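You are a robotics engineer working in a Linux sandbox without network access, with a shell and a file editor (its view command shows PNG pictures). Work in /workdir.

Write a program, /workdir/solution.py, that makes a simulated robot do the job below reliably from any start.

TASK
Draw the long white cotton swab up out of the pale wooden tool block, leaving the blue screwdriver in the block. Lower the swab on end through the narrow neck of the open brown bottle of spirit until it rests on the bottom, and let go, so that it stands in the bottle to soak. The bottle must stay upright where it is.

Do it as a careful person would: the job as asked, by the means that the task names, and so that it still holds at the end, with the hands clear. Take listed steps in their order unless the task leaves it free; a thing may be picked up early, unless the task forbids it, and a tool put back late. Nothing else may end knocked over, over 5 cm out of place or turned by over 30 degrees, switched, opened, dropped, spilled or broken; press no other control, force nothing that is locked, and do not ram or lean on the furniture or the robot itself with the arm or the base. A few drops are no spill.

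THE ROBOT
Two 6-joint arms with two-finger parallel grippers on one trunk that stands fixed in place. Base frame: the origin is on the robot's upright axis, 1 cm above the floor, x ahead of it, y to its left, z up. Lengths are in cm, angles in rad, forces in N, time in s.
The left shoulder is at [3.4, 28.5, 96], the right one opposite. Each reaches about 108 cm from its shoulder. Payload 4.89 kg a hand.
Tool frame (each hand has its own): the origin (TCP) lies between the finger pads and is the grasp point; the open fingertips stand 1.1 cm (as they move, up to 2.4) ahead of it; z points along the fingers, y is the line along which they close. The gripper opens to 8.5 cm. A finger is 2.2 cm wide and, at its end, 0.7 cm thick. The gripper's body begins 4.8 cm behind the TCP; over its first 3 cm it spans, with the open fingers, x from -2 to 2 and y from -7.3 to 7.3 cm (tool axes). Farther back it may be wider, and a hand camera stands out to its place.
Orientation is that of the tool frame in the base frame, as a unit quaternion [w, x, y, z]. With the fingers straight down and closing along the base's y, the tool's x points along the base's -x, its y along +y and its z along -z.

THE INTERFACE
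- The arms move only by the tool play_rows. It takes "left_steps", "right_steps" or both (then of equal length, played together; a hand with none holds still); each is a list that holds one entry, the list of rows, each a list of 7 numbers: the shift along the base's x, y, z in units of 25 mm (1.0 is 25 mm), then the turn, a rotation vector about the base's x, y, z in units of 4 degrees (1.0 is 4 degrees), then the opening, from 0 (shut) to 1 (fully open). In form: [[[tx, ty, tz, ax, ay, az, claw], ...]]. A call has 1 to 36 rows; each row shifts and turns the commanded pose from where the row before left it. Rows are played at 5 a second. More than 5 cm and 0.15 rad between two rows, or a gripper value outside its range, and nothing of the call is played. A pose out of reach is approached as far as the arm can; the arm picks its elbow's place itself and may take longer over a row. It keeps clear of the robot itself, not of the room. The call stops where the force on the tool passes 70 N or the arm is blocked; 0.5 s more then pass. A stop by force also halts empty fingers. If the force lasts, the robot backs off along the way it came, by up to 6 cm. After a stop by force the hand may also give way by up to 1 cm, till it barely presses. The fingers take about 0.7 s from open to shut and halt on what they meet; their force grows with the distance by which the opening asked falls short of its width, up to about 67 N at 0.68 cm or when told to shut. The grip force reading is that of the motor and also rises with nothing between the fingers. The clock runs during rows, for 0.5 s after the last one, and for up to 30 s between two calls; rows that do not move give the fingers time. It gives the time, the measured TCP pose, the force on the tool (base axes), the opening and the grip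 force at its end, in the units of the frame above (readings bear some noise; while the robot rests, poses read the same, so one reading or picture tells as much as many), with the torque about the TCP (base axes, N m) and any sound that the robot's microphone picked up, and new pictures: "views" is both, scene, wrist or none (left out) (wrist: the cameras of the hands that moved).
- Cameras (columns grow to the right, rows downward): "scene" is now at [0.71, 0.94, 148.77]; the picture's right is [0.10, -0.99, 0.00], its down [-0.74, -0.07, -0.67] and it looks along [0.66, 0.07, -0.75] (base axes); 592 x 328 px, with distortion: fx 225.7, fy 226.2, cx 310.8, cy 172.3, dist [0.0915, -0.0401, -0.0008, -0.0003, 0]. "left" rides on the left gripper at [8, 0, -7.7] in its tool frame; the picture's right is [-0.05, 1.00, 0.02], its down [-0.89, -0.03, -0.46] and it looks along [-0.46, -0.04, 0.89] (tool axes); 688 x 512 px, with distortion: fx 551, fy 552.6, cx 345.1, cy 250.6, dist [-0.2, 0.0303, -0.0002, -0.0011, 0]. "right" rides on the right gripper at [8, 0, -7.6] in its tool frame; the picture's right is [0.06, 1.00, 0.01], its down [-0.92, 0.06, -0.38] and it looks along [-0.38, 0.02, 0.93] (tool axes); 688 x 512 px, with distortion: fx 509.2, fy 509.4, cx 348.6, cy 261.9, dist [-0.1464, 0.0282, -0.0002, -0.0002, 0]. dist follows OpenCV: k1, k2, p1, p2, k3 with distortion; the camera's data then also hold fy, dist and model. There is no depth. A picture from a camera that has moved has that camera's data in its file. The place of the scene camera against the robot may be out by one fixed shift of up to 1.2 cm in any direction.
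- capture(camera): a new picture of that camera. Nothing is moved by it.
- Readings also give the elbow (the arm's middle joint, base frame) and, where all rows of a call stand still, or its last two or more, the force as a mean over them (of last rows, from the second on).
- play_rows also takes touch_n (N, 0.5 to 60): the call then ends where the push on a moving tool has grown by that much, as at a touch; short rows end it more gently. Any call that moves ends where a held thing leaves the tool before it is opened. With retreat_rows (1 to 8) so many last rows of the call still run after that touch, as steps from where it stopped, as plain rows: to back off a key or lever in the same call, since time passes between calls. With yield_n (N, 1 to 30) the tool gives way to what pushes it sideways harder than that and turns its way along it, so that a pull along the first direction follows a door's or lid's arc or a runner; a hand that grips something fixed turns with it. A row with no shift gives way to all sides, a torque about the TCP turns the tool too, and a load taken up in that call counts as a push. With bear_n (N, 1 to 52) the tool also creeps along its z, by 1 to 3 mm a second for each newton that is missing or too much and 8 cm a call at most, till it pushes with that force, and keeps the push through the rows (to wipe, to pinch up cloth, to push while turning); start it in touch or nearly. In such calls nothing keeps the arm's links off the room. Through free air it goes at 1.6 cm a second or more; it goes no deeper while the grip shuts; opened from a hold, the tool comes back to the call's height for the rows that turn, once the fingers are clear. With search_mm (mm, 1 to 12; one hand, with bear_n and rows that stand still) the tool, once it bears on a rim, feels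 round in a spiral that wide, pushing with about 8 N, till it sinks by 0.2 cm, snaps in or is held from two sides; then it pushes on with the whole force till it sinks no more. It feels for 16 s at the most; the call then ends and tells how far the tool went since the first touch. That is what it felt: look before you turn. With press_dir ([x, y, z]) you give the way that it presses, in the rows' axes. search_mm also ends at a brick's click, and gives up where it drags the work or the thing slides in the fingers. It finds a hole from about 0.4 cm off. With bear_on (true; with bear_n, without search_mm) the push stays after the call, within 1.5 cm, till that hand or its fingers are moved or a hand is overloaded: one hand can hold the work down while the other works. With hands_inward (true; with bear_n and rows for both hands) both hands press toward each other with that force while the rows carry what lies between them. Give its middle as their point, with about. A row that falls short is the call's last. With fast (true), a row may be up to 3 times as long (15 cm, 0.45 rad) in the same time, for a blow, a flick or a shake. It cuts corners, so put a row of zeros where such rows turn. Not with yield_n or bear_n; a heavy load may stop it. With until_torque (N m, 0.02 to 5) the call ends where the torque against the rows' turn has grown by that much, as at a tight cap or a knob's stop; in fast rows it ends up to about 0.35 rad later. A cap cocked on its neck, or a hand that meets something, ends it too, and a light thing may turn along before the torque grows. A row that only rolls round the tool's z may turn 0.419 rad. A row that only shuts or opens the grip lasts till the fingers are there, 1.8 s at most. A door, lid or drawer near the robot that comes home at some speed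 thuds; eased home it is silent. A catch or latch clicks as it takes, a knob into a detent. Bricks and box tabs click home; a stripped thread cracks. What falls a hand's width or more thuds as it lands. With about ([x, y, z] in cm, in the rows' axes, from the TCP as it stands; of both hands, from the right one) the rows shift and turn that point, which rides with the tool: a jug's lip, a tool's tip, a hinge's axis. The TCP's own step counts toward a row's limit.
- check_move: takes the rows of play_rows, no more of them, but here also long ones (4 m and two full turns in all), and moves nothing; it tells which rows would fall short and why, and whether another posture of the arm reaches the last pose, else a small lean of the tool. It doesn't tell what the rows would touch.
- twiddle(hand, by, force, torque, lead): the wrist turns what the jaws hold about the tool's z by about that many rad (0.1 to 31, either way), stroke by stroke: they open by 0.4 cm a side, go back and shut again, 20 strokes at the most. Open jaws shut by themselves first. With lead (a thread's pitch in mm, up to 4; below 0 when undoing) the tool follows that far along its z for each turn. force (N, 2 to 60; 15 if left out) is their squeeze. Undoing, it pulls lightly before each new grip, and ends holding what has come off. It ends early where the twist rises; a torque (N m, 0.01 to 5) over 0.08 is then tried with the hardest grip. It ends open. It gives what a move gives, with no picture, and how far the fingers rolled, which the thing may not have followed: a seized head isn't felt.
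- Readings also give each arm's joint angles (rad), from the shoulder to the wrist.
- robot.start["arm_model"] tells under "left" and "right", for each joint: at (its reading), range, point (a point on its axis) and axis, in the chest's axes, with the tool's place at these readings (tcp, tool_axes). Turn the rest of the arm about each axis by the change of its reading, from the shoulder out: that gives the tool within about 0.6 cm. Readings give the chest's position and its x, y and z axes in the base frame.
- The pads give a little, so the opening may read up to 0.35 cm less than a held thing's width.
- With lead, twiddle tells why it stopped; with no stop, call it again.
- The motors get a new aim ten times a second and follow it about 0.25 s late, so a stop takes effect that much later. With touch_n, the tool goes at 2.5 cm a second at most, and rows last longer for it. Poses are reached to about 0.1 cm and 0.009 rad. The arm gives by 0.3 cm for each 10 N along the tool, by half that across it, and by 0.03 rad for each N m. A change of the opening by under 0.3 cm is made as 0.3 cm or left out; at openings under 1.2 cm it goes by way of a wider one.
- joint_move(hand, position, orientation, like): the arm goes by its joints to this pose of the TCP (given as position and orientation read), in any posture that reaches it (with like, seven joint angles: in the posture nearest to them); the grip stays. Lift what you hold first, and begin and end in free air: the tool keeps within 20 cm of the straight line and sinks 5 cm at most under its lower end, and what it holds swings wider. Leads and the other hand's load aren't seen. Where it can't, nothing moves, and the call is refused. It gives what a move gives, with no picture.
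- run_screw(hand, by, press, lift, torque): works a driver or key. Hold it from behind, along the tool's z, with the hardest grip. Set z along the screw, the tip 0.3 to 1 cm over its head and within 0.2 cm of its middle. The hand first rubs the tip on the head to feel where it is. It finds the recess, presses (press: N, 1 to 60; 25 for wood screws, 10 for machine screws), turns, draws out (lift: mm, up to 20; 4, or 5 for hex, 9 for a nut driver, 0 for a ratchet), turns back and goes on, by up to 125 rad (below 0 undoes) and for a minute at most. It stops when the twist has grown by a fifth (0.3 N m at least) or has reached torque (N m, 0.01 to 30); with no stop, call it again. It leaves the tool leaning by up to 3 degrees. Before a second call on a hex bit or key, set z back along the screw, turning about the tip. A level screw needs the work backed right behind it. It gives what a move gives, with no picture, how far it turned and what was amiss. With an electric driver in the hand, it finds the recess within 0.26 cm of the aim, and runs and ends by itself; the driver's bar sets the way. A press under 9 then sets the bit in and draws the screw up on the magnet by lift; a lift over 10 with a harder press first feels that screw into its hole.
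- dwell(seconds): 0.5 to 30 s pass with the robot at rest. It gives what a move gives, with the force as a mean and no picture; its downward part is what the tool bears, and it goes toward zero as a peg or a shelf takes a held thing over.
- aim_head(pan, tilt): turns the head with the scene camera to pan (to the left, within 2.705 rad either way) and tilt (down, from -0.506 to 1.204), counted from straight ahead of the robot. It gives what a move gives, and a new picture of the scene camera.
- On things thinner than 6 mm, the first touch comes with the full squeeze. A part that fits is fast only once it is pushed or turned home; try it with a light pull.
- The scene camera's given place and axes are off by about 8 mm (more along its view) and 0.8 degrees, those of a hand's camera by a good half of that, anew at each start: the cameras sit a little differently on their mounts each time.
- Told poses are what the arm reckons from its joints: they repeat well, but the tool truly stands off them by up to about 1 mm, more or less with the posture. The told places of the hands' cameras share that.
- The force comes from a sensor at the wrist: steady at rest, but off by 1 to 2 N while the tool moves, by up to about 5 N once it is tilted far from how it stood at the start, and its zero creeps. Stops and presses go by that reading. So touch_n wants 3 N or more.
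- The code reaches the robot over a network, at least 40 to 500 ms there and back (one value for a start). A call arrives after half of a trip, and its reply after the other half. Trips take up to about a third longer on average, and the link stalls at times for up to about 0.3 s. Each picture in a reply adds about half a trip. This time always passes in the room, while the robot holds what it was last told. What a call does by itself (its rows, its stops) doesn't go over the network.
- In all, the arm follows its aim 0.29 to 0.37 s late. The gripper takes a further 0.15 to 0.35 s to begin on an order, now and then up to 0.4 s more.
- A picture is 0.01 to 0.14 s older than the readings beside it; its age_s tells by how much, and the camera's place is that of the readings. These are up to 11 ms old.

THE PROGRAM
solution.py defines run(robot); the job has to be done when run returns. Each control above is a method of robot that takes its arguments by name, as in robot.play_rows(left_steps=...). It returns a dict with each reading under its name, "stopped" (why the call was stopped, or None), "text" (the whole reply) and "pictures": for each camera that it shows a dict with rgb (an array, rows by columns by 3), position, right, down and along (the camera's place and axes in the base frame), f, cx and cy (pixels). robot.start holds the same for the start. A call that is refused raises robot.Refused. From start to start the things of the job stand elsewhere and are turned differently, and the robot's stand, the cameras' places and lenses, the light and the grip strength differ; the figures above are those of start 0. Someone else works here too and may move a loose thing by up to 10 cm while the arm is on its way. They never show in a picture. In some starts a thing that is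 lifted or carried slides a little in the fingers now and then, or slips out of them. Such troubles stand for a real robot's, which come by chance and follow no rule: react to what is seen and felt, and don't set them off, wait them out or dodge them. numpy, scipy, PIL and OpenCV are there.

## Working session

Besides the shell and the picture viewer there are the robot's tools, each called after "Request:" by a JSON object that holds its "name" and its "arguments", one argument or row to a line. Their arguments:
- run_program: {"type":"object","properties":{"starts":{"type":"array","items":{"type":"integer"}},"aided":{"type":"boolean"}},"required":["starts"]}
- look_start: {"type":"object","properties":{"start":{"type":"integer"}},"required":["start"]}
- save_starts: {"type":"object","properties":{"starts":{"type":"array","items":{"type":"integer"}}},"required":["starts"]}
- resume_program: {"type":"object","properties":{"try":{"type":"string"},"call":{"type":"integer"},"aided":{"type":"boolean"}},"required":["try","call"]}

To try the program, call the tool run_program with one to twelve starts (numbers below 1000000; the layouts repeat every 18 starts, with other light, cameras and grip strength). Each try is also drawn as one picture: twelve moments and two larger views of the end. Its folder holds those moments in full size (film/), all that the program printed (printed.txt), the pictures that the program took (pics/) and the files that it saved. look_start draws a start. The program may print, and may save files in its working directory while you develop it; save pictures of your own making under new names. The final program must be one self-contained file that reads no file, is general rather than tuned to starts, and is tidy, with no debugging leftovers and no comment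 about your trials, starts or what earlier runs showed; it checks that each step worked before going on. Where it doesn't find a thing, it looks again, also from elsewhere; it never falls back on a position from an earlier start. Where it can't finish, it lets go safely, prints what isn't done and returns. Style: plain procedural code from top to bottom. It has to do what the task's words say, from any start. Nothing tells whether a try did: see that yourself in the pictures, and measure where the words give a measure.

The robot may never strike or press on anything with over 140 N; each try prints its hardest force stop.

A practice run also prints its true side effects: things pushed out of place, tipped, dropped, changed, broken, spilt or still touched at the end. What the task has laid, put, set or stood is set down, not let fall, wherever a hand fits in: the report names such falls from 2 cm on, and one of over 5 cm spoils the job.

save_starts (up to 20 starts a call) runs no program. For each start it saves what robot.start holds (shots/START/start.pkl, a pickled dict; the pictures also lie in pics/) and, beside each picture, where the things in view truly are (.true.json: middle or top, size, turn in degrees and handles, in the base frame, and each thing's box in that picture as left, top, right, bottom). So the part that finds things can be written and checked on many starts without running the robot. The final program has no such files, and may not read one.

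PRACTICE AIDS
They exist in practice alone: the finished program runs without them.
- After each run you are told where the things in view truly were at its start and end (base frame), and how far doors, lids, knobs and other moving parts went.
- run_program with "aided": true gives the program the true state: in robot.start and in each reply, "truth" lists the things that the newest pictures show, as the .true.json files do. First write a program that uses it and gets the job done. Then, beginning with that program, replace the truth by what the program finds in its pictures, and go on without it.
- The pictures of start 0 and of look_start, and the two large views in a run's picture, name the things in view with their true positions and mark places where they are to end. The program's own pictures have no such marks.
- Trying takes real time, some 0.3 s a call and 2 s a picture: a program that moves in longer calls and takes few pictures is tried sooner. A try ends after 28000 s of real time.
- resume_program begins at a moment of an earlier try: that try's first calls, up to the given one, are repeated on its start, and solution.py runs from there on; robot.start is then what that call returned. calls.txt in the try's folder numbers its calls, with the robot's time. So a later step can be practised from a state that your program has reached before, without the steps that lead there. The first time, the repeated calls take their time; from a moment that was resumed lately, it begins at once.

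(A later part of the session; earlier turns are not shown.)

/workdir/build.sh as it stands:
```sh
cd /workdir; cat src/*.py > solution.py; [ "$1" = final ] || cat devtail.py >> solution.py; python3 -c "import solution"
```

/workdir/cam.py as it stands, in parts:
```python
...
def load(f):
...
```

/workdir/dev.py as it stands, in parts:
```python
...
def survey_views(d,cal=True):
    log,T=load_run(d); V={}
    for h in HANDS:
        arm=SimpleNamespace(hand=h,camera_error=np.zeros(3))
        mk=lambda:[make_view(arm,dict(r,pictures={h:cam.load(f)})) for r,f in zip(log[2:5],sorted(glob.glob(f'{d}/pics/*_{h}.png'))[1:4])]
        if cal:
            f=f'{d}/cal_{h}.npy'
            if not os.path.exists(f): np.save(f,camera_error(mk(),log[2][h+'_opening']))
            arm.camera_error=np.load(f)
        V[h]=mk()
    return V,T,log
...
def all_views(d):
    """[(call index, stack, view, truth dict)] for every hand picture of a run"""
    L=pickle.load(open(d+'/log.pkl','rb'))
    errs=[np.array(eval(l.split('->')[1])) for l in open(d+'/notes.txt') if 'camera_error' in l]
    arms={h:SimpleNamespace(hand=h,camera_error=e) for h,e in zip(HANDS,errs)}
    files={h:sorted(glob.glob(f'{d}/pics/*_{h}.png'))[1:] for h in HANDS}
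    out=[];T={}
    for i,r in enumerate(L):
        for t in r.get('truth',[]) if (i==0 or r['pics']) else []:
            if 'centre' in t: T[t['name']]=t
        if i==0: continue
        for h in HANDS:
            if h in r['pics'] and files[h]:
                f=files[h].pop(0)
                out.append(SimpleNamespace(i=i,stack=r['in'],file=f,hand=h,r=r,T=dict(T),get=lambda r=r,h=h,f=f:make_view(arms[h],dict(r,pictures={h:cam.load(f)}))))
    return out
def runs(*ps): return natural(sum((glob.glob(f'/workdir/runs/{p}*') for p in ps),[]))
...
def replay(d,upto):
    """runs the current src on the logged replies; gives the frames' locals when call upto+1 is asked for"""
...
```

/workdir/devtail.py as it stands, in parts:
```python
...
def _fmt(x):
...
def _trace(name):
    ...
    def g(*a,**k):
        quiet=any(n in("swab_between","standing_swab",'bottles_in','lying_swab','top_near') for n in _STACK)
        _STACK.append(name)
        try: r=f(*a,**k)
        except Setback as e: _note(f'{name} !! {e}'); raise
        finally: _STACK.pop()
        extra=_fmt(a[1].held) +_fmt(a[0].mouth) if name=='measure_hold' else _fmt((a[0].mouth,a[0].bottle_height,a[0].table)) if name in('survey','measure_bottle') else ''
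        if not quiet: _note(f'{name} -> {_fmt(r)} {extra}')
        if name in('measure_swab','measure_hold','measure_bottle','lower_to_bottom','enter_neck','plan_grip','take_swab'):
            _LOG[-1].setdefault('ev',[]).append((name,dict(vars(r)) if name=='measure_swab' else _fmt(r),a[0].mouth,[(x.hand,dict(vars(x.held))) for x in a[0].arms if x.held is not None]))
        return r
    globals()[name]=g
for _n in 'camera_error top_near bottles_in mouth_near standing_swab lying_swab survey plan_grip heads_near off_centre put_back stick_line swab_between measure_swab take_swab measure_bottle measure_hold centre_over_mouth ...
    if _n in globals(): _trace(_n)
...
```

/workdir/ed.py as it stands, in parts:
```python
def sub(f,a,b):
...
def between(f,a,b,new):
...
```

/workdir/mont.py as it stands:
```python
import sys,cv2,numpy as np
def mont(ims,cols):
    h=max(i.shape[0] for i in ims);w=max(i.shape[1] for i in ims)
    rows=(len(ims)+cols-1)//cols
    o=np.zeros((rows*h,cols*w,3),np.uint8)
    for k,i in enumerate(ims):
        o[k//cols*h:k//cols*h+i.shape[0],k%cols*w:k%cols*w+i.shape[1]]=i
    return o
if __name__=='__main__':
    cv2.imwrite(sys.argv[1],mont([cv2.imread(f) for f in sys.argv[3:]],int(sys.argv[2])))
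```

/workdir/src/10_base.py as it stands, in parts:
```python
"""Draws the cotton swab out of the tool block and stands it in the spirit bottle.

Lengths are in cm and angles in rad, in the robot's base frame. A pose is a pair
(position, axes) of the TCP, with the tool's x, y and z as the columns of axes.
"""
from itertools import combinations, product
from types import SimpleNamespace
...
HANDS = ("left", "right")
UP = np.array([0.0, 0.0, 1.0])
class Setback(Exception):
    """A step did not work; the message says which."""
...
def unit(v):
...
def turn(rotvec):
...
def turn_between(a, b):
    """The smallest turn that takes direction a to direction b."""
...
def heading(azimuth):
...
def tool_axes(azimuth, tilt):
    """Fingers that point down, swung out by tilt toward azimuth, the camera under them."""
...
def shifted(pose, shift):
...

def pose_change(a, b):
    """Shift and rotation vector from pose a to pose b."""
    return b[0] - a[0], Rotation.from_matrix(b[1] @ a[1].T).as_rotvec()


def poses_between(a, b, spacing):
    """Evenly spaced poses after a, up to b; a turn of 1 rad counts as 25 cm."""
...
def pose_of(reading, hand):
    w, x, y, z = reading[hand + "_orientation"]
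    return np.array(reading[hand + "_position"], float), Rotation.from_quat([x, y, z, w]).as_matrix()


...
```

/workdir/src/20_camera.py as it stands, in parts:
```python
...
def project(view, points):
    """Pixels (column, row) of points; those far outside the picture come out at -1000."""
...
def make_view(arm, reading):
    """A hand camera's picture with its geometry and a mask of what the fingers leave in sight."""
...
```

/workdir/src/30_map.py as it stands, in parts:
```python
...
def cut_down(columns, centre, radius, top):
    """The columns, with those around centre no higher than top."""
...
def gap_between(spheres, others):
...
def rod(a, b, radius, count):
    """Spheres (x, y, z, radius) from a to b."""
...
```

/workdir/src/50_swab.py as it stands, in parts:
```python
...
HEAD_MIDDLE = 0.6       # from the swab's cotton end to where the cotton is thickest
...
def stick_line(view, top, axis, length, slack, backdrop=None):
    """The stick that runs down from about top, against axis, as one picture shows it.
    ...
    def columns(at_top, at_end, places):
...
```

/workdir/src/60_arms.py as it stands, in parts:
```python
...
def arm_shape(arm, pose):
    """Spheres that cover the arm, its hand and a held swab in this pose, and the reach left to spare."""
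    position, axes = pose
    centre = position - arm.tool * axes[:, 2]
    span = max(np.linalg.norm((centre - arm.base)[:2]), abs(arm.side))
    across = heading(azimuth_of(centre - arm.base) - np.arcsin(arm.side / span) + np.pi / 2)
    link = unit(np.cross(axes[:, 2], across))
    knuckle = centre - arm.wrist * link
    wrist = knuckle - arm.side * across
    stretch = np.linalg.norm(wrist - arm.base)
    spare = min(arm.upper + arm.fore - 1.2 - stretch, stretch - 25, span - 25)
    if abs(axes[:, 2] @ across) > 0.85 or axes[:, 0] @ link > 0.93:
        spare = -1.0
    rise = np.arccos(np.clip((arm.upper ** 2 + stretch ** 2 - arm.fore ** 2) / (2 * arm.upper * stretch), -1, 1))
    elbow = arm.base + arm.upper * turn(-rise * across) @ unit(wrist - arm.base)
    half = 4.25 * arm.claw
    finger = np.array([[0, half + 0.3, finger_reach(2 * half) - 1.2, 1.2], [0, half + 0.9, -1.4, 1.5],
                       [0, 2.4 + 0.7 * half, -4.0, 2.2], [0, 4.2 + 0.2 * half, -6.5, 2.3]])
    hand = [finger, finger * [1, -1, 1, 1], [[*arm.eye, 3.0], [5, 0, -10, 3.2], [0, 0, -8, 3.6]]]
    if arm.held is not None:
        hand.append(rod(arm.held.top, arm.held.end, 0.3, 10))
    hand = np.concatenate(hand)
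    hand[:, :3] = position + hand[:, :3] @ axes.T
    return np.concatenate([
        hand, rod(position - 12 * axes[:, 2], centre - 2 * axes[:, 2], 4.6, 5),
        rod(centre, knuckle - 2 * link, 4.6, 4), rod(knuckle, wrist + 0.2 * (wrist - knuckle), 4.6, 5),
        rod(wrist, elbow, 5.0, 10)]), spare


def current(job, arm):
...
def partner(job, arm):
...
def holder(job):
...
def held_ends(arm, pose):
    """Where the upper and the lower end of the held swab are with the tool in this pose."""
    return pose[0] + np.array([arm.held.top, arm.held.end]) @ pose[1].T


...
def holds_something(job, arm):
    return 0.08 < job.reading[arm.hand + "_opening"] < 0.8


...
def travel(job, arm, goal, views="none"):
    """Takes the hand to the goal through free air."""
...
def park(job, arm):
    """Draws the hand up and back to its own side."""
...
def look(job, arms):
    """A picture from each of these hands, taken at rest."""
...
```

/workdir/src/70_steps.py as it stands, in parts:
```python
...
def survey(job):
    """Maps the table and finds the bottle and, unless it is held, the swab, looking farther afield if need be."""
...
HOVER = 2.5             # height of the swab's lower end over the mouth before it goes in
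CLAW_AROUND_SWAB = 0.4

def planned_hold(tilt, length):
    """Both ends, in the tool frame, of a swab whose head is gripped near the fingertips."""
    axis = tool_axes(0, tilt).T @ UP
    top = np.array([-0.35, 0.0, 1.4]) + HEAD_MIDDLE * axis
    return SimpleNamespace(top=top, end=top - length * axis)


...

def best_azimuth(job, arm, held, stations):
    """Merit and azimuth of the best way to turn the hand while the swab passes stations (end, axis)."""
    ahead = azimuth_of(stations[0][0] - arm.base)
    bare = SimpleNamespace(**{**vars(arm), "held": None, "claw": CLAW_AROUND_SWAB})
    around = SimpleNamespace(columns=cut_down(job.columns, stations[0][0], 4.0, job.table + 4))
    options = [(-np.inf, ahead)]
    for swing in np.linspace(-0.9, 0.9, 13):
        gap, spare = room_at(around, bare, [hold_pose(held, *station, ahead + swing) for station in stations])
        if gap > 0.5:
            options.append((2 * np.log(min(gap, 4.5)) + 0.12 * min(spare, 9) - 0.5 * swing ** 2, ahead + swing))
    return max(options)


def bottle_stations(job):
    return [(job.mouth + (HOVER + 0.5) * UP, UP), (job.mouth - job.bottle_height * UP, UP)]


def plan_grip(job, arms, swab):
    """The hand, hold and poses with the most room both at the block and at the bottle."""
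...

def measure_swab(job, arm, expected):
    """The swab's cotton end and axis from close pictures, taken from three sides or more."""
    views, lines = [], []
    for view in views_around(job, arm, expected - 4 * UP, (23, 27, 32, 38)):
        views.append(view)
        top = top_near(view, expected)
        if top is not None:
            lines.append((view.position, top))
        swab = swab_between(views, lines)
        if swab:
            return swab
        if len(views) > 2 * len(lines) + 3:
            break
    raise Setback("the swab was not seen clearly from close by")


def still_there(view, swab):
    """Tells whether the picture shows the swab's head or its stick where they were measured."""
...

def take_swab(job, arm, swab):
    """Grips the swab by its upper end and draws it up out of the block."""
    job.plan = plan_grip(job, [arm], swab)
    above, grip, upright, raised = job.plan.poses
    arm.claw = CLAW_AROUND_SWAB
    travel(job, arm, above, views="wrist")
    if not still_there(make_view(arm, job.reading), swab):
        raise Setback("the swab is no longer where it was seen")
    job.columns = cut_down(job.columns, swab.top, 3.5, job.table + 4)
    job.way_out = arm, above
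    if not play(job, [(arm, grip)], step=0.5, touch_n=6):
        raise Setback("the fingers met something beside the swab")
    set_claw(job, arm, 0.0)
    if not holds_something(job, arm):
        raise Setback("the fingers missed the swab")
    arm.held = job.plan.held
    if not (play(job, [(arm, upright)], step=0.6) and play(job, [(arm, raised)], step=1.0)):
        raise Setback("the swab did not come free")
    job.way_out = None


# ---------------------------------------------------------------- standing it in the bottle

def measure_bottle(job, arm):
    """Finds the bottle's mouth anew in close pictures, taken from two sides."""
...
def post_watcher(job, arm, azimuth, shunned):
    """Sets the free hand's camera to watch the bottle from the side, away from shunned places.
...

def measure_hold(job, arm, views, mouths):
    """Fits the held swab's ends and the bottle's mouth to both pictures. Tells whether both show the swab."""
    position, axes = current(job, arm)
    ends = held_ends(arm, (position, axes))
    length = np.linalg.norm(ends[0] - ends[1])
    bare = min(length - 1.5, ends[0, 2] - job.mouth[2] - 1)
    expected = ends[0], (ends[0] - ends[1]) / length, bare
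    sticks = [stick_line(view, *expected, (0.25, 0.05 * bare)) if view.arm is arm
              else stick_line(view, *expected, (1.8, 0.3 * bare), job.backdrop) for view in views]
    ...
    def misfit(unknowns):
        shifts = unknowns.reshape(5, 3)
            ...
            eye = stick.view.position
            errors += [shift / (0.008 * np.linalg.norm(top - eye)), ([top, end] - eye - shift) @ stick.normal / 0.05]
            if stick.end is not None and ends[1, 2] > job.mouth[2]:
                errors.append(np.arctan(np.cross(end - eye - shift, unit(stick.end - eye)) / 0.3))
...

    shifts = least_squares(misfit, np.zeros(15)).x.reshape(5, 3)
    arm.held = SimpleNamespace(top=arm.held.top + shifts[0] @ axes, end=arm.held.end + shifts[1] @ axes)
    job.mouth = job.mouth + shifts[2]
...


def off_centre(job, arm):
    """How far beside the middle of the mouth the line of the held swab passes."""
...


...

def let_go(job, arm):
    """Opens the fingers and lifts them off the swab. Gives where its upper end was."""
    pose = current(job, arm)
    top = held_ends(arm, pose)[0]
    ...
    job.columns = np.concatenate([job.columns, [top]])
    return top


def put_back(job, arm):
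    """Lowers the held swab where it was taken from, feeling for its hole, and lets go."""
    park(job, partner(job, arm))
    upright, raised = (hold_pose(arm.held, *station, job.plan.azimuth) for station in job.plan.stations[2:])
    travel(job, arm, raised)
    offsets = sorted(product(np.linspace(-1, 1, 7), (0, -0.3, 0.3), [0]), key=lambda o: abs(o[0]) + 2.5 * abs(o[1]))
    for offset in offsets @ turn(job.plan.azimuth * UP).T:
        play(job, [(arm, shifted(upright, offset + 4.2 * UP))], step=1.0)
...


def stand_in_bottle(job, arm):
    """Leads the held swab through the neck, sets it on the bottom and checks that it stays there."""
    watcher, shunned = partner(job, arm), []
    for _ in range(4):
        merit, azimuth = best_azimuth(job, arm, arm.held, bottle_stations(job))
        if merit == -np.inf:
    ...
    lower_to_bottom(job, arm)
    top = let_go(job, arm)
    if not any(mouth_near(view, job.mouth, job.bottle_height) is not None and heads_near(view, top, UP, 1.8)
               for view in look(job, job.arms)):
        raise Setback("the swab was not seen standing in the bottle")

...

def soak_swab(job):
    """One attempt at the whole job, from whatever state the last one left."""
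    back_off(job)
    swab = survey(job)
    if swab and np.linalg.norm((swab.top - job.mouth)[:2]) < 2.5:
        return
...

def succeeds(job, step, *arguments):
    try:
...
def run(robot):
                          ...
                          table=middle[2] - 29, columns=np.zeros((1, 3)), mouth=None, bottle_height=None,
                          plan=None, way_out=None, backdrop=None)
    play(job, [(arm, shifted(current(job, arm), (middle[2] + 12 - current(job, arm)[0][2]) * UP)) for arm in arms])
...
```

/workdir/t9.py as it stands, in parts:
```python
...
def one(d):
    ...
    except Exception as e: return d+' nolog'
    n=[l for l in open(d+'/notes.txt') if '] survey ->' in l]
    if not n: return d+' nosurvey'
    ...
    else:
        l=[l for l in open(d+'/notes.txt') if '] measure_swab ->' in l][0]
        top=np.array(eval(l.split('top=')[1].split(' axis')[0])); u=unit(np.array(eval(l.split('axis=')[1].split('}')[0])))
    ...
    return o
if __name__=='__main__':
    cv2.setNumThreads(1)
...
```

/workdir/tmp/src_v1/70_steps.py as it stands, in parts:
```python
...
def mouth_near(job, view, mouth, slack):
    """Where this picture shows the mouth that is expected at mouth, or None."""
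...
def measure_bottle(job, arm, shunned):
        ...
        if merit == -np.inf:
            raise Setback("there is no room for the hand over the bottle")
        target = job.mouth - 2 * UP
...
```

```bash
cd /workdir && python3 - <<'E'
from dev import *
L=pickle.load(open('runs/010_start22/log.pkl','rb'))
seen=set()
for r in L:
    for t in r.get('truth',[]):
        k=(t['name'],'centre' in t)
        if ('swab' in t['name'] or t['name'] in('spirit bottle','small screwdriver')) and k not in seen: seen.add(k); print({a:b for a,b in t.items() if a!='box'})
ims=[]
for d in ('runs/017_start110','runs/017_start125','runs/017_start129'):
    V=all_views(d); c=[v for v in V if v.stack and v.stack[-1]=='centre_over_mouth'][:2]
    h=min(HANDS,key=lambda h:c[0].r[h+'_opening']); p=pose_of(c[0].r,h)[0]
    for v,dz in (([v for v in c if v.hand!=h][0],-18),([v for v in V if v.hand!=h][-1],-20)):
        w=v.get(); q=project(w,p+dz*UP).astype(int)
        im=np.pad(cv2.imread(v.file),((200,200),(200,200),(0,0)))[q[1]+90:q[1]+310,q[0]+150:q[0]+250][::-1,::-1]
        ims.append(cv2.resize(im,None,fx=2.2,fy=2.2,interpolation=cv2.INTER_CUBIC))
cv2.imwrite('/tmp/a.png',mont(ims,6))
E
```

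```text
{'name': 'cotton swab', 'centre': [91.0, 0.5, 89.0], 'size': [0.5, 0.5, 16.1], 'yaw': 153.0, 'tilt': 172, 'foot_top_z': [81.0, 97.0]}
{'name': 'spirit bottle', 'top': [96.5, -21.8, 80.8], 'size': [3.5, 3.5], 'yaw': 4.0}
{'name': 'small screwdriver', 'centre': [96.0, 9.5, 87.4], 'size': [1.3, 1.3, 12.4], 'yaw': -14.0, 'tilt': 0, 'foot_top_z': [81.2, 93.6]}
{'name': 'spirit bottle', 'centre': [96.5, -21.8, 87.1], 'size': [5.4, 5.4, 13.5], 'yaw': 4.0, 'tilt': 0, 'foot_top_z': [80.3, 93.9]}
{'name': 'sooty swab', 'centre': [113.5, 15.5, 80.5], 'size': [0.5, 0.5, 16.1], 'yaw': -57.0, 'tilt': 90, 'foot_top_z': [80.2, 80.9]}
```

View /tmp/a.png

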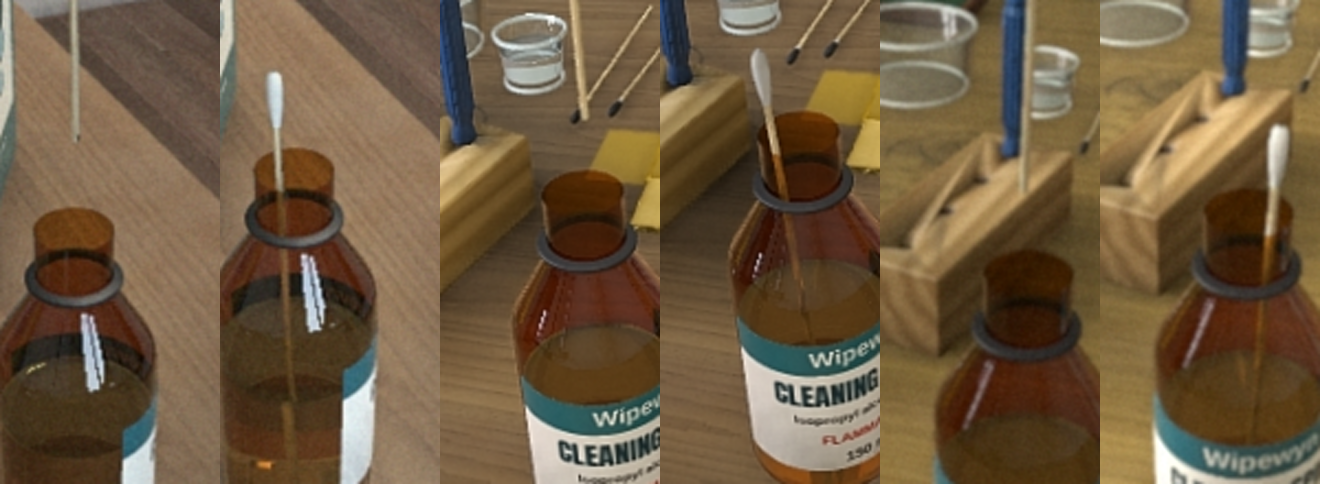

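```bash
cd /workdir && rm -rf src_011 && cp -r src src_noflip && cat src/*.py > solution_noflip.py && mkdir -p jobs && cat > mkjobs.py <<'E'
from dev import *
from multiprocessing import Pool
def one(d):
    f='jobs/'+d.split('start')[1]+'.pkl'
    if os.path.exists(f): return
    n=[l for l in open(d+'/notes.txt') if '] survey ->' in l][0]
    F=replay(d,int(n[1:n.index(']')]))['soak_swab']
    if 'swab' not in F: print('no',d); return
    job=F['job']; job.robot=None; job.reading={k:v for k,v in job.reading.items() if k!='pictures'}
    l=[l for l in open(d+'/notes.txt') if '] measure_swab ->' in l][0]
    top=np.array(eval(l.split('top=')[1].split(' axis')[0])); u=unit(np.array(eval(l.split('axis=')[1].split('}')[0])))
    pickle.dump((job,SimpleNamespace(top=top,axis=u)),open(f,'wb'))
if __name__=='__main__':
    cv2.setNumThreads(1); list(Pool(2).imap(one,runs(*sys.argv[1:])))
E
python3 mkjobs.py 017 016 012 011; cat > t12.py <<'E'
from dev import *
for n in sorted((int(f[5:-4]) for f in glob.glob('jobs/*.pkl')),key=lambda n:(n%18,n)):
    job,swab=pickle.load(open(f'jobs/{n}.pkl','rb')); st=plan_grip(job,job.arms,swab).stations; o=[]
    length=(swab.top[2]-job.table-.6)/swab.axis[2]
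    for name,S in (('blk',st),('bot',bottle_stations(job))):
        for arm in job.arms:
            m,t=max((best_azimuth(job,arm,planned_hold(np.radians(t),length),S)[0]-1.1*np.radians(t)**2,t) for t in range(20,81,10))
            o.append(f"{name}{arm.hand[0]} {m:.1f}@{t}")
    print(n%18,n,*o)
E
python3 t12.py; python3 - <<'E'
import pickle,numpy as np
L=pickle.load(open('/workdir/runs/017_start110/log.pkl','rb'))
for h in('left','right'): print(h,L[0]['arm_model'][h]['range'],L[0][h+'_joint angles'])
j,s=pickle.load(open('/workdir/jobs/110.pkl','rb'))
for a in j.arms: print({k:np.round(v,1).tolist() for k,v in vars(a).items() if k in'base upper fore side wrist tool'.split()})
E
```

```text
0 36 blkl 3.5@40 blkr 3.2@50 botl 3.2@50 botr 4.0@20
0 108 blkl 3.5@40 blkr 3.2@50 botl 3.2@50 botr 4.0@20
0 126 blkl 3.5@40 blkr 3.2@50 botl 3.2@50 botr 4.0@20
1 37 blkl 3.6@40 blkr 3.3@40 botl 3.7@30 botr 4.0@20
1 109 blkl 3.6@40 blkr 3.3@40 botl 3.6@30 botr 4.0@20
1 127 blkl 3.6@40 blkr 3.3@40 botl 3.7@30 botr 4.0@20
2 110 blkl 3.6@40 blkr 3.4@30 botl 4.0@20 botr 4.0@20
2 128 blkl 3.6@40 blkr 3.5@30 botl 4.0@20 botr 4.0@20
3 111 blkl 3.8@30 blkr 3.3@50 botl 3.6@40 botr 3.8@30
3 129 blkl 3.8@30 blkr 3.3@50 botl 3.6@40 botr 3.8@30
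4 112 blkl 3.2@50 blkr 2.3@40 botl -inf@80 botr 3.0@40
5 113 blkl 2.9@50 blkr 3.2@50 botl -inf@80 botr 3.8@20
6 114 blkl 3.6@30 blkr 1.9@60 botl 3.7@30 botr 3.6@40
7 25 blkl 3.3@50 blkr 2.6@30 botl 3.9@20 botr 4.0@20
7 115 blkl 3.3@50 blkr 2.8@30 botl 3.8@20 botr 4.0@20
8 116 blkl -inf@80 blkr 3.8@20 botl -inf@80 botr 4.0@20
9 27 blkl 3.8@30 blkr 1.9@40 botl 1.1@40 botr 3.9@20
9 117 blkl 3.8@30 blkr 1.8@40 botl 1.0@40 botr 3.9@20
10 28 blkl 3.9@20 blkr 3.2@40 botl 2.0@40 botr 3.8@30
10 118 blkl 3.9@20 blkr 3.2@40 botl 1.9@40 botr 3.7@30
11 29 blkl 4.0@20 blkr 3.6@30 botl 4.0@20 botr 4.0@20
11 101 blkl 3.9@20 blkr 3.5@30 botl 4.0@20 botr 4.0@20
11 119 blkl 4.0@20 blkr 3.6@30 botl 4.0@20 botr 4.0@20
12 30 blkl 3.5@40 blkr 1.8@20 botl -inf@80 botr 3.1@30
12 102 blkl 3.5@40 blkr 2.1@20 botl -0.4@50 botr 3.3@30
12 120 blkl 3.4@40 blkr 2.0@20 botl -inf@80 botr 2.9@40
13 31 blkl 2.2@20 blkr 3.0@40 botl 3.5@30 botr 3.9@20
13 103 blkl 2.1@20 blkr 3.1@50 botl 3.6@30 botr 3.9@20
13 121 blkl 1.8@30 blkr 3.1@40 botl 3.5@30 botr 3.9@20
14 32 blkl 3.6@40 blkr 1.6@40 botl -inf@80 botr 3.9@20
14 104 blkl 3.6@40 blkr 1.5@50 botl -inf@80 botr 3.6@20
14 122 blkl 3.6@40 blkr 3.1@50 botl 1.5@70 botr 3.9@20
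15 33 blkl 3.6@30 blkr 3.8@30 botl 3.8@30 botr 4.0@20
15 105 blkl 3.8@30 blkr 3.8@30 botl 3.7@30 botr 4.0@20
15 123 blkl 3.8@30 blkr 3.8@30 botl 3.8@30 botr 4.0@20
16 34 blkl 3.8@30 blkr 1.9@60 botl 2.7@50 botr 3.5@40
16 106 blkl 3.8@30 blkr 2.0@60 botl 2.8@50 botr 3.5@40
16 124 blkl 3.8@30 blkr 1.9@60 botl 2.7@50 botr 3.5@40
17 35 blkl 3.7@30 blkr -inf@80 botl 3.2@30 botr 2.2@50
17 107 blkl 3.4@30 blkr -inf@80 botl 3.2@30 botr 2.3@50
17 125 blkl 3.7@30 blkr -inf@80 botl 3.1@30 botr 1.9@60
left [[-2.96706, 2.96706], [-1.65806, 1.95477], [0.0, 0.0], [0.03491, 2.86234], [-1.15192, 4.76475], [-2.96706, 2.96706], [-3.05433, 3.05433]] [-0.033, 0.162, 0.0, 1.763, 1.925, 1.571, -0.033]
right [[-2.96706, 2.96706], [-1.65806, 1.95477], [0.0, 0.0], [0.03491, 2.86234], [-1.15192, 4.76475], [-2.96706, 2.96706], [-3.05433, 3.05433]] [0.024, 0.197, 0.0, 1.641, 1.838, 1.571, 0.024]
{'base': [6.0, 42.0, 96.0], 'upper': 42.5, 'fore': 39.2, 'side': -13.4, 'wrist': 10.0, 'tool': 24.2}
{'base': [6.0, -42.0, 96.0], 'upper': 42.5, 'fore': 39.2, 'side': 13.4, 'wrist': 10.0, 'tool': 24.2}
```

```bash
cd /workdir && python3 - <<'E'
from ed import *
sub('60_arms.py','rod(arm.held.top, arm.held.end, 0.3, 10)','rod(*arm.held, 0.3, 10)')
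sub('60_arms.py','np.array([arm.held.top, arm.held.end]) @','arm.held @')
sub('60_arms.py','return 0.08 < job','return 0.03 < job')
sub('10_base.py','''def pose_change(''','''def drawn_back(pose, distance):
    return shifted(pose, -distance * pose[1][:, 2])


def pose_change(''')
sub('10_base.py','''"""Draws the cotton swab out of the tool block and stands it in the spirit bottle.
''','''"""Draws the cotton swab out of the tool block, turns its cotton end down and stands it in the spirit bottle.
''')
sub('10_base.py','''as the columns of axes.
''','''as the columns of axes.
A hold is where the swab's upper and lower end lie in the tool frame, as two rows.
''')
between('70_steps.py','def planned_hold','def best_azimuth','''def end_hold(tilt, length):
    """The hold of a swab whose upper end is gripped near the fingertips, with the fingers at tilt to it."""
    axis = tool_axes(0, tilt).T @ UP
    top = np.array([-0.35, 0.0, 1.4]) + HEAD_MIDDLE * axis
    return np.array([top, top - length * axis])


def hold_pose(held, end, axis, azimuth):
    """The tool's pose that puts the held swab's lower end at end, with the swab along axis."""
    level = tool_axes(0, 0)
    axes = turn_between(UP, axis) @ turn(azimuth * UP) @ turn_between(level @ unit(held[0] - held[1]), UP) @ level
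    return end - axes @ held[1], axes


''')
between('70_steps.py','def bottle_stations','def measure_swab','''def best_hold(job, arm, stations):
    """The hold and azimuth with which this hand has the most room while the swab passes the stations."""
    plans = []
    for tilt in np.radians(np.arange(20, 61, 5)):
        held = end_hold(tilt, job.length)
        merit, azimuth = best_azimuth(job, arm, held, stations)
        plans.append(SimpleNamespace(merit=merit - 1.5 * tilt ** 2, held=held, azimuth=azimuth, stations=stations))
    return max(plans, key=lambda plan: plan.merit)


def bottle_stations(job):
    """The swab over the bottle and in it."""
    return [(job.mouth + (HOVER + 0.5) * UP, UP), (job.mouth - job.bottle_height * UP, UP)]


def block_stations(job, swab):
    """The swab's place with the hand still above it, at the grip, set upright and drawn out."""
    foot = swab.top - job.length * swab.axis
    upright = foot + 1.7 * (swab.axis - UP) + 0.4 * UP
    return [(foot + 5 * swab.axis, swab.axis), (foot, swab.axis), (upright, UP), (upright + 14 * UP, UP)]


def note_length(job, swab):
    """Records the length of the swab, whose hole ends a little above the table."""
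    job.length = (swab.top[2] - job.table - 0.5) / swab.axis[2]


def choose_worker(job, swab):
    """The arm with the most room both at the block and at the bottle."""
    note_length(job, swab)
    places = block_stations(job, swab), bottle_stations(job)
    merits = [sum(best_hold(job, arm, stations).merit for stations in places) for arm in job.arms]
    if max(merits) == -np.inf:
        raise Setback("neither hand has room to take the swab to the bottle")
    return job.arms[np.argmax(merits)]


''')
between('70_steps.py','def take_swab','# ---------------------------------------------------------------- standing it','''def close_on_swab(job, arm, grip):
    """Moves the open fingers from where they wait to the pose grip and shuts them on the swab."""
    job.way_out = arm, current(job, arm)
    if not play(job, [(arm, grip)], step=0.5, touch_n=6):
        raise Setback("the fingers met something beside the swab")
    set_claw(job, arm, 0.0)
    if not holds_something(job, arm):
        raise Setback("the fingers missed the swab")


def take_swab(job, arm, swab):
    """Grips the swab by its cotton head and draws it up out of the block."""
    note_length(job, swab)
    job.pick = best_hold(job, arm, block_stations(job, swab))
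    if job.pick.merit == -np.inf:
        raise Setback("there is no room for the hand at the block")
    above, grip, upright, raised = (hold_pose(job.pick.held, *each, job.pick.azimuth) for each in job.pick.stations)
    arm.claw = CLAW_AROUND_SWAB
    travel(job, arm, above, views="wrist")
    if not still_there(make_view(arm, job.reading), swab):
        raise Setback("the swab is no longer where it was seen")
    job.columns = cut_down(job.columns, swab.top, 3.5, job.table + 4)
    close_on_swab(job, arm, grip)
    arm.held, job.cotton_down = job.pick.held, False
    if not (play(job, [(arm, upright)], step=0.6) and play(job, [(arm, raised)], step=1.0)):
        raise Setback("the swab did not come free")
    job.way_out = None


# ---------------------------------------------------------------- turning it over

MEASURE_HOLD
def pose_onto(held, ends, axes):
    """The pose, turned as little as may be from axes, in which a swab with these ends lies as in the hold."""
    axes = turn_between(axes @ unit(held[0] - held[1]), unit(ends[0] - ends[1])) @ axes
    return ends[0] - axes @ held[0], axes


def pass_swab(job, giver, offer, held, axes):
    """The giver brings the swab to the pose offer. The other hand, turned much like axes, takes it with this hold."""
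    taker = partner(job, giver)
    taker.claw = 0.55
    travel(job, taker, drawn_back(pose_onto(held, held_ends(giver, offer), axes), 9))
    job.backdrop = look(job, [taker])[0]
    travel(job, giver, offer)
    if not measure_hold(job, giver, look(job, job.arms), [None, None]):
        raise Setback("the swab was not seen between the hands")
    ends = held_ends(giver, current(job, giver))
    grip = pose_onto(held, ends, axes)
    play(job, [(taker, drawn_back(grip, 4))], step=1.5)
    close_on_swab(job, taker, grip)
    giver.held, taker.held, job.way_out = None, (ends - grip[0]) @ grip[1], None
    set_claw(job, giver, CLAW_AROUND_SWAB)
    play(job, [(giver, drawn_back(current(job, giver), 9))], step=1.5)


def meeting_place(job):
    """A place between the robot and the work that is high enough for both hands to move freely."""
    place = 64 * heading(job.bearing / 2)
    tops = job.columns[np.linalg.norm(job.columns[:, :2] - 0.85 * place[:2], axis=1) < 28, 2]
    return place + (job.table + 20 + np.clip(tops.max(initial=0) - job.table, 12, 26)) * UP


def turn_over(job, arm):
    """The other hand takes the swab crosswise, rolls it half a turn and gives it back by its bare end."""
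    helper, middle = partner(job, arm), meeting_place(job)
    azimuth, across = (job.bearing / 2 - np.sign(each.base[1]) * np.pi / 4 for each in (arm, helper))
    axis, level = unit(UP + 0.5 * heading(azimuth)), unit(heading(azimuth) - 0.5 * UP)
    end = middle - job.length / 2 * axis
    before, halfway, after = (np.column_stack([cotton, np.cross(heading(across), cotton), heading(across)])
                              for cotton in (axis, level, -axis))
    if not job.cotton_down:
        crosswise = np.outer([0.56, -0.44], [job.length, 0, 0]) + [0, 0, 0.9]
        pass_swab(job, arm, hold_pose(arm.held, end, axis, azimuth), crosswise, before)
        helper.held, job.cotton_down = helper.held[::-1], True
        travel(job, helper, drawn_back((middle, halfway), 4))
    if helper.held is not None:
        held = best_hold(job, arm, bottle_stations(job)).held
        offer = middle - after @ helper.held.mean(0), after
        pass_swab(job, helper, offer, held, hold_pose(held, end, axis, azimuth)[1])


''')
s=open('src/70_steps.py').read(); i=s.index('def measure_hold'); j=s.index('def off_centre'); mh=s[i:j]
s=(s[:i]+s[j:]).replace('MEASURE_HOLD\n',mh); open('src/70_steps.py','w').write(s)
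sub('70_steps.py','if stick.end is not None and ends[1, 2] > job.mouth[2]:','if stick.end is not None and not job.cotton_down:')
sub('70_steps.py','arm.held = SimpleNamespace(top=arm.held.top + shifts[0] @ axes, end=arm.held.end + shifts[1] @ axes)','arm.held = arm.held + shifts[:2] @ axes')
sub('70_steps.py','''    """Opens the fingers and lifts them off the swab. Gives where its upper end was."""''','''    """Opens the fingers and lifts them off the swab."""''')
sub('70_steps.py','''[top]])
    return top
''','''[top]])


def stands_in_bottle(job):
    """Tells whether the watching camera shows the bottle in its place, with a stick out of its mouth."""
    view = look(job, [job.backdrop.arm])[0]
    mouth = mouth_near(view, job.mouth, job.bottle_height)
    return mouth is not None and stick_line(view, mouth + 4.3 * UP, UP, 4.5, (1.7, 1.1), job.backdrop).clarity > 0.3
''')
sub('70_steps.py','job.plan.azimuth) for station in job.plan.stations[2:])','job.pick.azimuth) for station in job.pick.stations[2:])')
sub('70_steps.py','job.plan.azimuth * UP','job.pick.azimuth * UP')
sub('70_steps.py','''            put_back(job, arm)
            raise Setback("with that grip there is no''','''            raise Setback("there is no''')
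between('70_steps.py','    top = let_go(job, arm)','        raise Setback("the swab was not seen standing','''    let_go(job, arm)
    if not stands_in_bottle(job):
''')
sub('70_steps.py','''    watcher, shunned = partner(job, arm), []
''','''    watcher, shunned = partner(job, arm), []
    watcher.claw = 1.0
''')
between('70_steps.py','''    swab = survey(job)
    if swab and''','def succeeds','''    if job.backdrop and not holder(job) and stands_in_bottle(job):
        return
    job.backdrop = None
    swab = survey(job)
    if swab:
        job.worker = choose_worker(job, swab)
    park(job, partner(job, job.worker))
    measure_bottle(job, job.worker)
    if swab:
        take_swab(job, job.worker, measure_swab(job, job.worker, swab.top))
    turn_over(job, job.worker)
    stand_in_bottle(job, job.worker)


''')
sub('70_steps.py','plan=None, way_out=None, backdrop=None)','length=None, worker=None, pick=None, cotton_down=False, way_out=None, backdrop=None)')
s=open('devtail.py').read()
s=s.replace('dict(vars(x.held))','x.held').replace('plan_grip heads_near','choose_worker pass_swab meeting_place stands_in_bottle close_on_swab heads_near')
s=s.replace("if name in('survey','measure_bottle') else ''","if name in('survey','measure_bottle') else _fmt([(x.hand,x.held,a[0].reading[x.hand+'_opening'],a[0].reading[x.hand+'_ft_force']) for x in a[0].arms]) if name in('pass_swab','take_swab','close_on_swab') else ''")
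open('devtail.py','w').write(s)
E
sh build.sh; cat > t13.py <<'E'
# dry run of the turning and the carry with a perfect robot
from dev import *
import dev
G=run.__globals__
def setpose(job,arm,pose):
    q=Rotation.from_matrix(pose[1]).as_quat(); job.reading[arm.hand+'_position']=pose[0]; job.reading[arm.hand+'_orientation']=np.r_[q[3],q[:3]]
def play(job,moves,step=3,**k):
    for arm,pose in moves:
        if arm.held is not None: job.carry+=np.linalg.norm(pose[0]-current(job,arm)[0])
        for p in poses_between(current(job,arm),pose,2):
            setpose(job,arm,p)
            S=[arm_shape(SimpleNamespace(**{**vars(a),'held':None}),current(job,a)) for a in job.arms]
            job.gaps.append(gap_between(S[0][0],S[1][0])); job.spare=min(job.spare,S[0][1],S[1][1])
    job.n+=1; return True
def set_claw(job,arm,c): arm.claw=c; job.marks.append(round(float(job.gaps[-1]),1))
G.update(play=play,set_claw=set_claw,look=lambda j,a:[None]*2,measure_hold=lambda *a:True,holds_something=lambda *a:True)
seen=set()
for n in sorted((int(f[5:-4]) for f in glob.glob('jobs/*.pkl')),key=lambda n:(n%18,n)):
    if n%18 in seen and len(sys.argv)<2: continue
    seen.add(n%18)
    job,swab=pickle.load(open(f'jobs/{n}.pkl','rb')); job.gaps=[];job.marks=[];job.spare=99;job.n=0;job.carry=0;job.cotton_down=False
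    try:
        arm=choose_worker(job,swab); park(job,partner(job,arm)); p=best_hold(job,arm,block_stations(job,swab))
        setpose(job,arm,hold_pose(p.held,*p.stations[3],p.azimuth)); arm.held=p.held; arm.claw=0; job.n=0; t=time.time()
        job.columns = cut_down(job.columns, swab.top, 3.5, job.table + 4)
        turn_over(job,arm); partner(job,arm).claw=1.
        post_watcher(job,arm,best_azimuth(job,arm,arm.held,bottle_stations(job))[1],[]); r='ok'
    except Setback as e: r=str(e)
    T=lambda h:round(np.degrees(np.arctan2(*(h[1]-h[0])[[0,2]])))
    print(n%18,n,arm.hand,r,'tilts',T(p.held),T(holder(job).held),'calls',job.n,'gaps',job.marks[::2],f'min {min(job.gaps):.1f} spare {job.spare:.1f} carry {job.carry:.0f} h {meeting_place(job)[2]-job.table:.0f} cpu {time.time()-t:.1f}')
E
python3 t13.py
```

```text
0 36 right there is no free way for the left hand tilts 45 45 calls 0 gaps [] min 19.4 spare 17.7 carry 0 h 32 cpu 3.0
1 37 right there is no free way for the left hand tilts 40 40 calls 0 gaps [] min 20.0 spare 20.9 carry 0 h 32 cpu 2.3
2 110 right there is no free way for the left hand tilts 25 25 calls 0 gaps [] min 19.6 spare 21.0 carry 0 h 32 cpu 3.0
3 111 left there is no free way for the right hand tilts 30 30 calls 0 gaps [] min 19.7 spare 15.1 carry 0 h 33 cpu 2.7
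4 112 right there is no free way for the left hand tilts 40 40 calls 0 gaps [] min 18.8 spare 15.0 carry 0 h 42 cpu 2.8
5 113 right there is no free way for the left hand tilts 40 40 calls 0 gaps [] min 19.2 spare 17.0 carry 0 h 32 cpu 1.6
6 114 left there is no free way for the right hand tilts 30 30 calls 0 gaps [] min 19.8 spare 15.1 carry 0 h 41 cpu 2.3
7 25 left there is no free way for the right hand tilts 45 45 calls 0 gaps [] min 19.5 spare 16.6 carry 0 h 33 cpu 2.7
8 116 right ok tilts 20 20 calls 13 gaps [3.9, 4.0] min 3.5 spare 2.1 carry 107 h 32 cpu 0.3
9 27 right there is no free way for the left hand tilts 35 35 calls 0 gaps [] min 20.2 spare 19.1 carry 0 h 41 cpu 2.2
10 28 right there is no free way for the left hand tilts 40 40 calls 0 gaps [] min 19.7 spare 23.3 carry 0 h 41 cpu 2.0
11 29 left there is no free way for the right hand tilts 20 20 calls 0 gaps [] min 20.1 spare 23.3 carry 0 h 32 cpu 2.1
12 30 right there is no free way for the left hand tilts 20 20 calls 0 gaps [] min 19.1 spare 17.9 carry 0 h 41 cpu 2.1
13 31 right there is no free way for the left hand tilts 35 35 calls 0 gaps [] min 18.7 spare 20.3 carry 0 h 42 cpu 2.1
14 32 right there is no free way for the left hand tilts 40 40 calls 0 gaps [] min 19.1 spare 14.8 carry 0 h 42 cpu 1.9
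15 33 right there is no free way for the left hand tilts 30 30 calls 0 gaps [] min 19.9 spare 23.3 carry 0 h 32 cpu 2.2
16 34 left there is no free way for the right hand tilts 30 30 calls 0 gaps [] min 19.1 spare 16.3 carry 0 h 32 cpu 2.1
17 35 left there is no free way for the right hand tilts 25 25 calls 0 gaps [] min 18.6 spare 15.4 carry 0 h 41 cpu 2.3
```

```bash
cd /workdir && ls && wc -l src/*.py && cat src/10_base.py src/20*.py
```

```text
an.py
build.sh
cam.py
dev.py
devtail.py
ed.py
exp_tail.py
jobs
lay.pkl
m2.py
mkjobs.py
mont.py
pics
runs
shots
solution.py
solution_noflip.py
src
src_noflip
start0
t1.py
t10.py
t11.py
t12.py
t13.py
t2.py
t3.py
t4.py
t5.py
t6.py
t7.py
t8.py
t9.py
t_bot.py
t_cal.py
t_crop.py
t_fing.py
t_map.py
t_prof.py
t_sw.py
tl.py
tmp
tr.py
tr2.py
   85 src/10_base.py
   73 src/20_camera.py
   28 src/25_calib.py
   81 src/30_map.py
  103 src/40_bottle.py
  170 src/50_swab.py
  212 src/60_arms.py
  474 src/70_steps.py
 1226 total
"""Draws the cotton swab out of the tool block, turns its cotton end down and stands it in the spirit bottle.

Lengths are in cm and angles in rad, in the robot's base frame. A pose is a pair
(position, axes) of the TCP, with the tool's x, y and z as the columns of axes.
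A hold is where the swab's upper and lower end lie in the tool frame, as two rows.
"""
from itertools import combinations, product
from types import SimpleNamespace

import cv2
import numpy as np
from scipy import ndimage
from scipy.optimize import least_squares
from scipy.spatial.distance import cdist
from scipy.spatial.transform import Rotation

HANDS = ("left", "right")
UP = np.array([0.0, 0.0, 1.0])


class Setback(Exception):
    """A step did not work; the message says which."""


# ---------------------------------------------------------------- geometry

def unit(v):
    return v / np.maximum(np.linalg.norm(v, axis=-1, keepdims=True), 1e-9)


def turn(rotvec):
    return Rotation.from_rotvec(rotvec).as_matrix()


def turn_between(a, b):
    """The smallest turn that takes direction a to direction b."""
    axis = np.cross(a, b)
    return turn(unit(axis) * np.arctan2(np.linalg.norm(axis), a @ b))


def heading(azimuth):
    return np.array([np.cos(azimuth), np.sin(azimuth), 0.0])


def azimuth_of(v):
    return np.arctan2(v[1], v[0])


def tool_axes(azimuth, tilt):
    """Fingers that point down, swung out by tilt toward azimuth, the camera under them."""
    return turn(UP * azimuth) @ turn([0, -tilt, 0]) @ np.diag([-1.0, 1.0, -1.0])


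def shifted(pose, shift):
    return pose[0] + shift, pose[1]


def drawn_back(pose, distance):
    return shifted(pose, -distance * pose[1][:, 2])


def pose_change(a, b):
    """Shift and rotation vector from pose a to pose b."""
    return b[0] - a[0], Rotation.from_matrix(b[1] @ a[1].T).as_rotvec()


def poses_between(a, b, spacing):
    """Evenly spaced poses after a, up to b; a turn of 1 rad counts as 25 cm."""
    shift, rotvec = pose_change(a, b)
    count = int(max(np.linalg.norm(shift), 25 * np.linalg.norm(rotvec)) / spacing) + 1
    return [(a[0] + part * shift, turn(part * rotvec) @ a[1]) for part in np.arange(1, count + 1) / count]


def pose_of(reading, hand):
    w, x, y, z = reading[hand + "_orientation"]
    return np.array(reading[hand + "_position"], float), Rotation.from_quat([x, y, z, w]).as_matrix()


def meeting_point(lines):
    """The point nearest to lines, each given by two points, and its largest distance from them."""
    across = [np.eye(3) - np.outer(unit(b - a), unit(b - a)) for a, b in lines]
    point = np.linalg.lstsq(sum(across), sum(m @ a for m, (a, _) in zip(across, lines)), rcond=None)[0]
    return point, max(np.linalg.norm(m @ (point - a)) for m, (a, _) in zip(across, lines))


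# ---------------------------------------------------------------- pictures

BLACK = 2.4             # every tone inside a picture is above this


def project(view, points):
    """Pixels (column, row) of points; those far outside the picture come out at -1000."""
    q = (points - view.position) @ view.axes
    xy = q[..., :2] / np.maximum(q[..., 2:], 1e-3)
    x, y = xy[..., 0], xy[..., 1]
    r2 = x * x + y * y
    k1, k2, p1, p2, k3 = view.dist
    gain = 1 + r2 * (k1 + r2 * (k2 + r2 * k3))
    bent = np.stack([x * gain + 2 * p1 * x * y + p2 * (r2 + 2 * x * x),
                     y * gain + 2 * p2 * x * y + p1 * (r2 + 2 * y * y)], -1)
    return np.where(r2[..., None] < 1.8, bent * view.focal + view.centre, -1000.0)


def rays(view, pixels):
    """Unit directions in which the pixels look."""
    bent = (np.asarray(pixels, float) - view.centre) / view.focal
    xy = cv2.undistortPointsIter(bent.reshape(-1, 1, 2), np.eye(3), view.dist, None, None,
                                 (cv2.TERM_CRITERIA_COUNT, 20, 0)).reshape(bent.shape)
    return unit(np.concatenate([xy, np.ones_like(xy[..., :1])], -1)) @ view.axes.T


def sample(image, pixels):
    """The image's values at the pixels, zero outside it."""
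    flat = np.asarray(pixels, np.float32).reshape(-1, 2)
    grid = np.pad(flat, ((0, -len(flat) % 256), (0, 0))).reshape(-1, 256, 2)
    values = cv2.remap(image, grid, None, cv2.INTER_LINEAR).reshape(-1, *image.shape[2:])
    return values[:len(flat)].reshape(np.shape(pixels)[:-1] + image.shape[2:])


def blur(image, sigma):
    return cv2.GaussianBlur(image, (0, 0), sigma)


def at_height(view, directions, z):
    """Where rays from the camera reach the height z."""
    return view.position + directions * ((z - view.position[2]) / np.minimum(directions[..., 2], -0.02))[..., None]


def finger_reach(opening):
    """How far the fingertips stand ahead of the TCP."""
    return np.interp(opening, [0.0, 3.0, 6.0, 8.5], [2.4, 2.35, 1.95, 1.1])


def make_view(arm, reading):
    """A hand camera's picture with its geometry and a mask of what the fingers leave in sight."""
    picture = reading["pictures"][arm.hand]
    position, axes = pose_of(reading, arm.hand)
    camera_axes = np.column_stack([picture["right"], picture["down"], picture["along"]])
    rgb = np.asarray(picture["rgb"], np.float32)
    view = SimpleNamespace(
        arm=arm, pose=(position, axes), opening=reading[arm.hand + "_opening"], tone=np.log(blur(rgb, 0.6) + 12),
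        position=picture["position"] + camera_axes @ arm.camera_error, axes=camera_axes,
        focal=np.array([picture["f"], picture.get("fy", picture["f"])]),
        centre=np.array([picture["cx"], picture["cy"]]),
        dist=np.array(picture.get("dist", np.zeros(5)), float))
    view.sight = np.ones(rgb.shape[:2], np.float32)
    inner, tip = view.opening / 2, finger_reach(view.opening)
    for side in (-1, 1):
        for outer, back, front in ((inner + 1.6, -2.0, tip + 0.2), (7.5, -3.5, tip - 3.8)):
            box = np.array(list(product((-1.4, 1.4), (side * (inner - 0.3), side * outer), (back, front))))
            edges = np.concatenate([np.linspace(a, b, 12) for a, b in combinations(box, 2)])
            pixels = project(view, position + edges @ axes.T)
            pixels = pixels[pixels[:, 0] > -1000]
            if len(pixels) > 2:
                cv2.fillConvexPoly(view.sight, cv2.convexHull(pixels.astype(np.int32)), 0)
    return view
```

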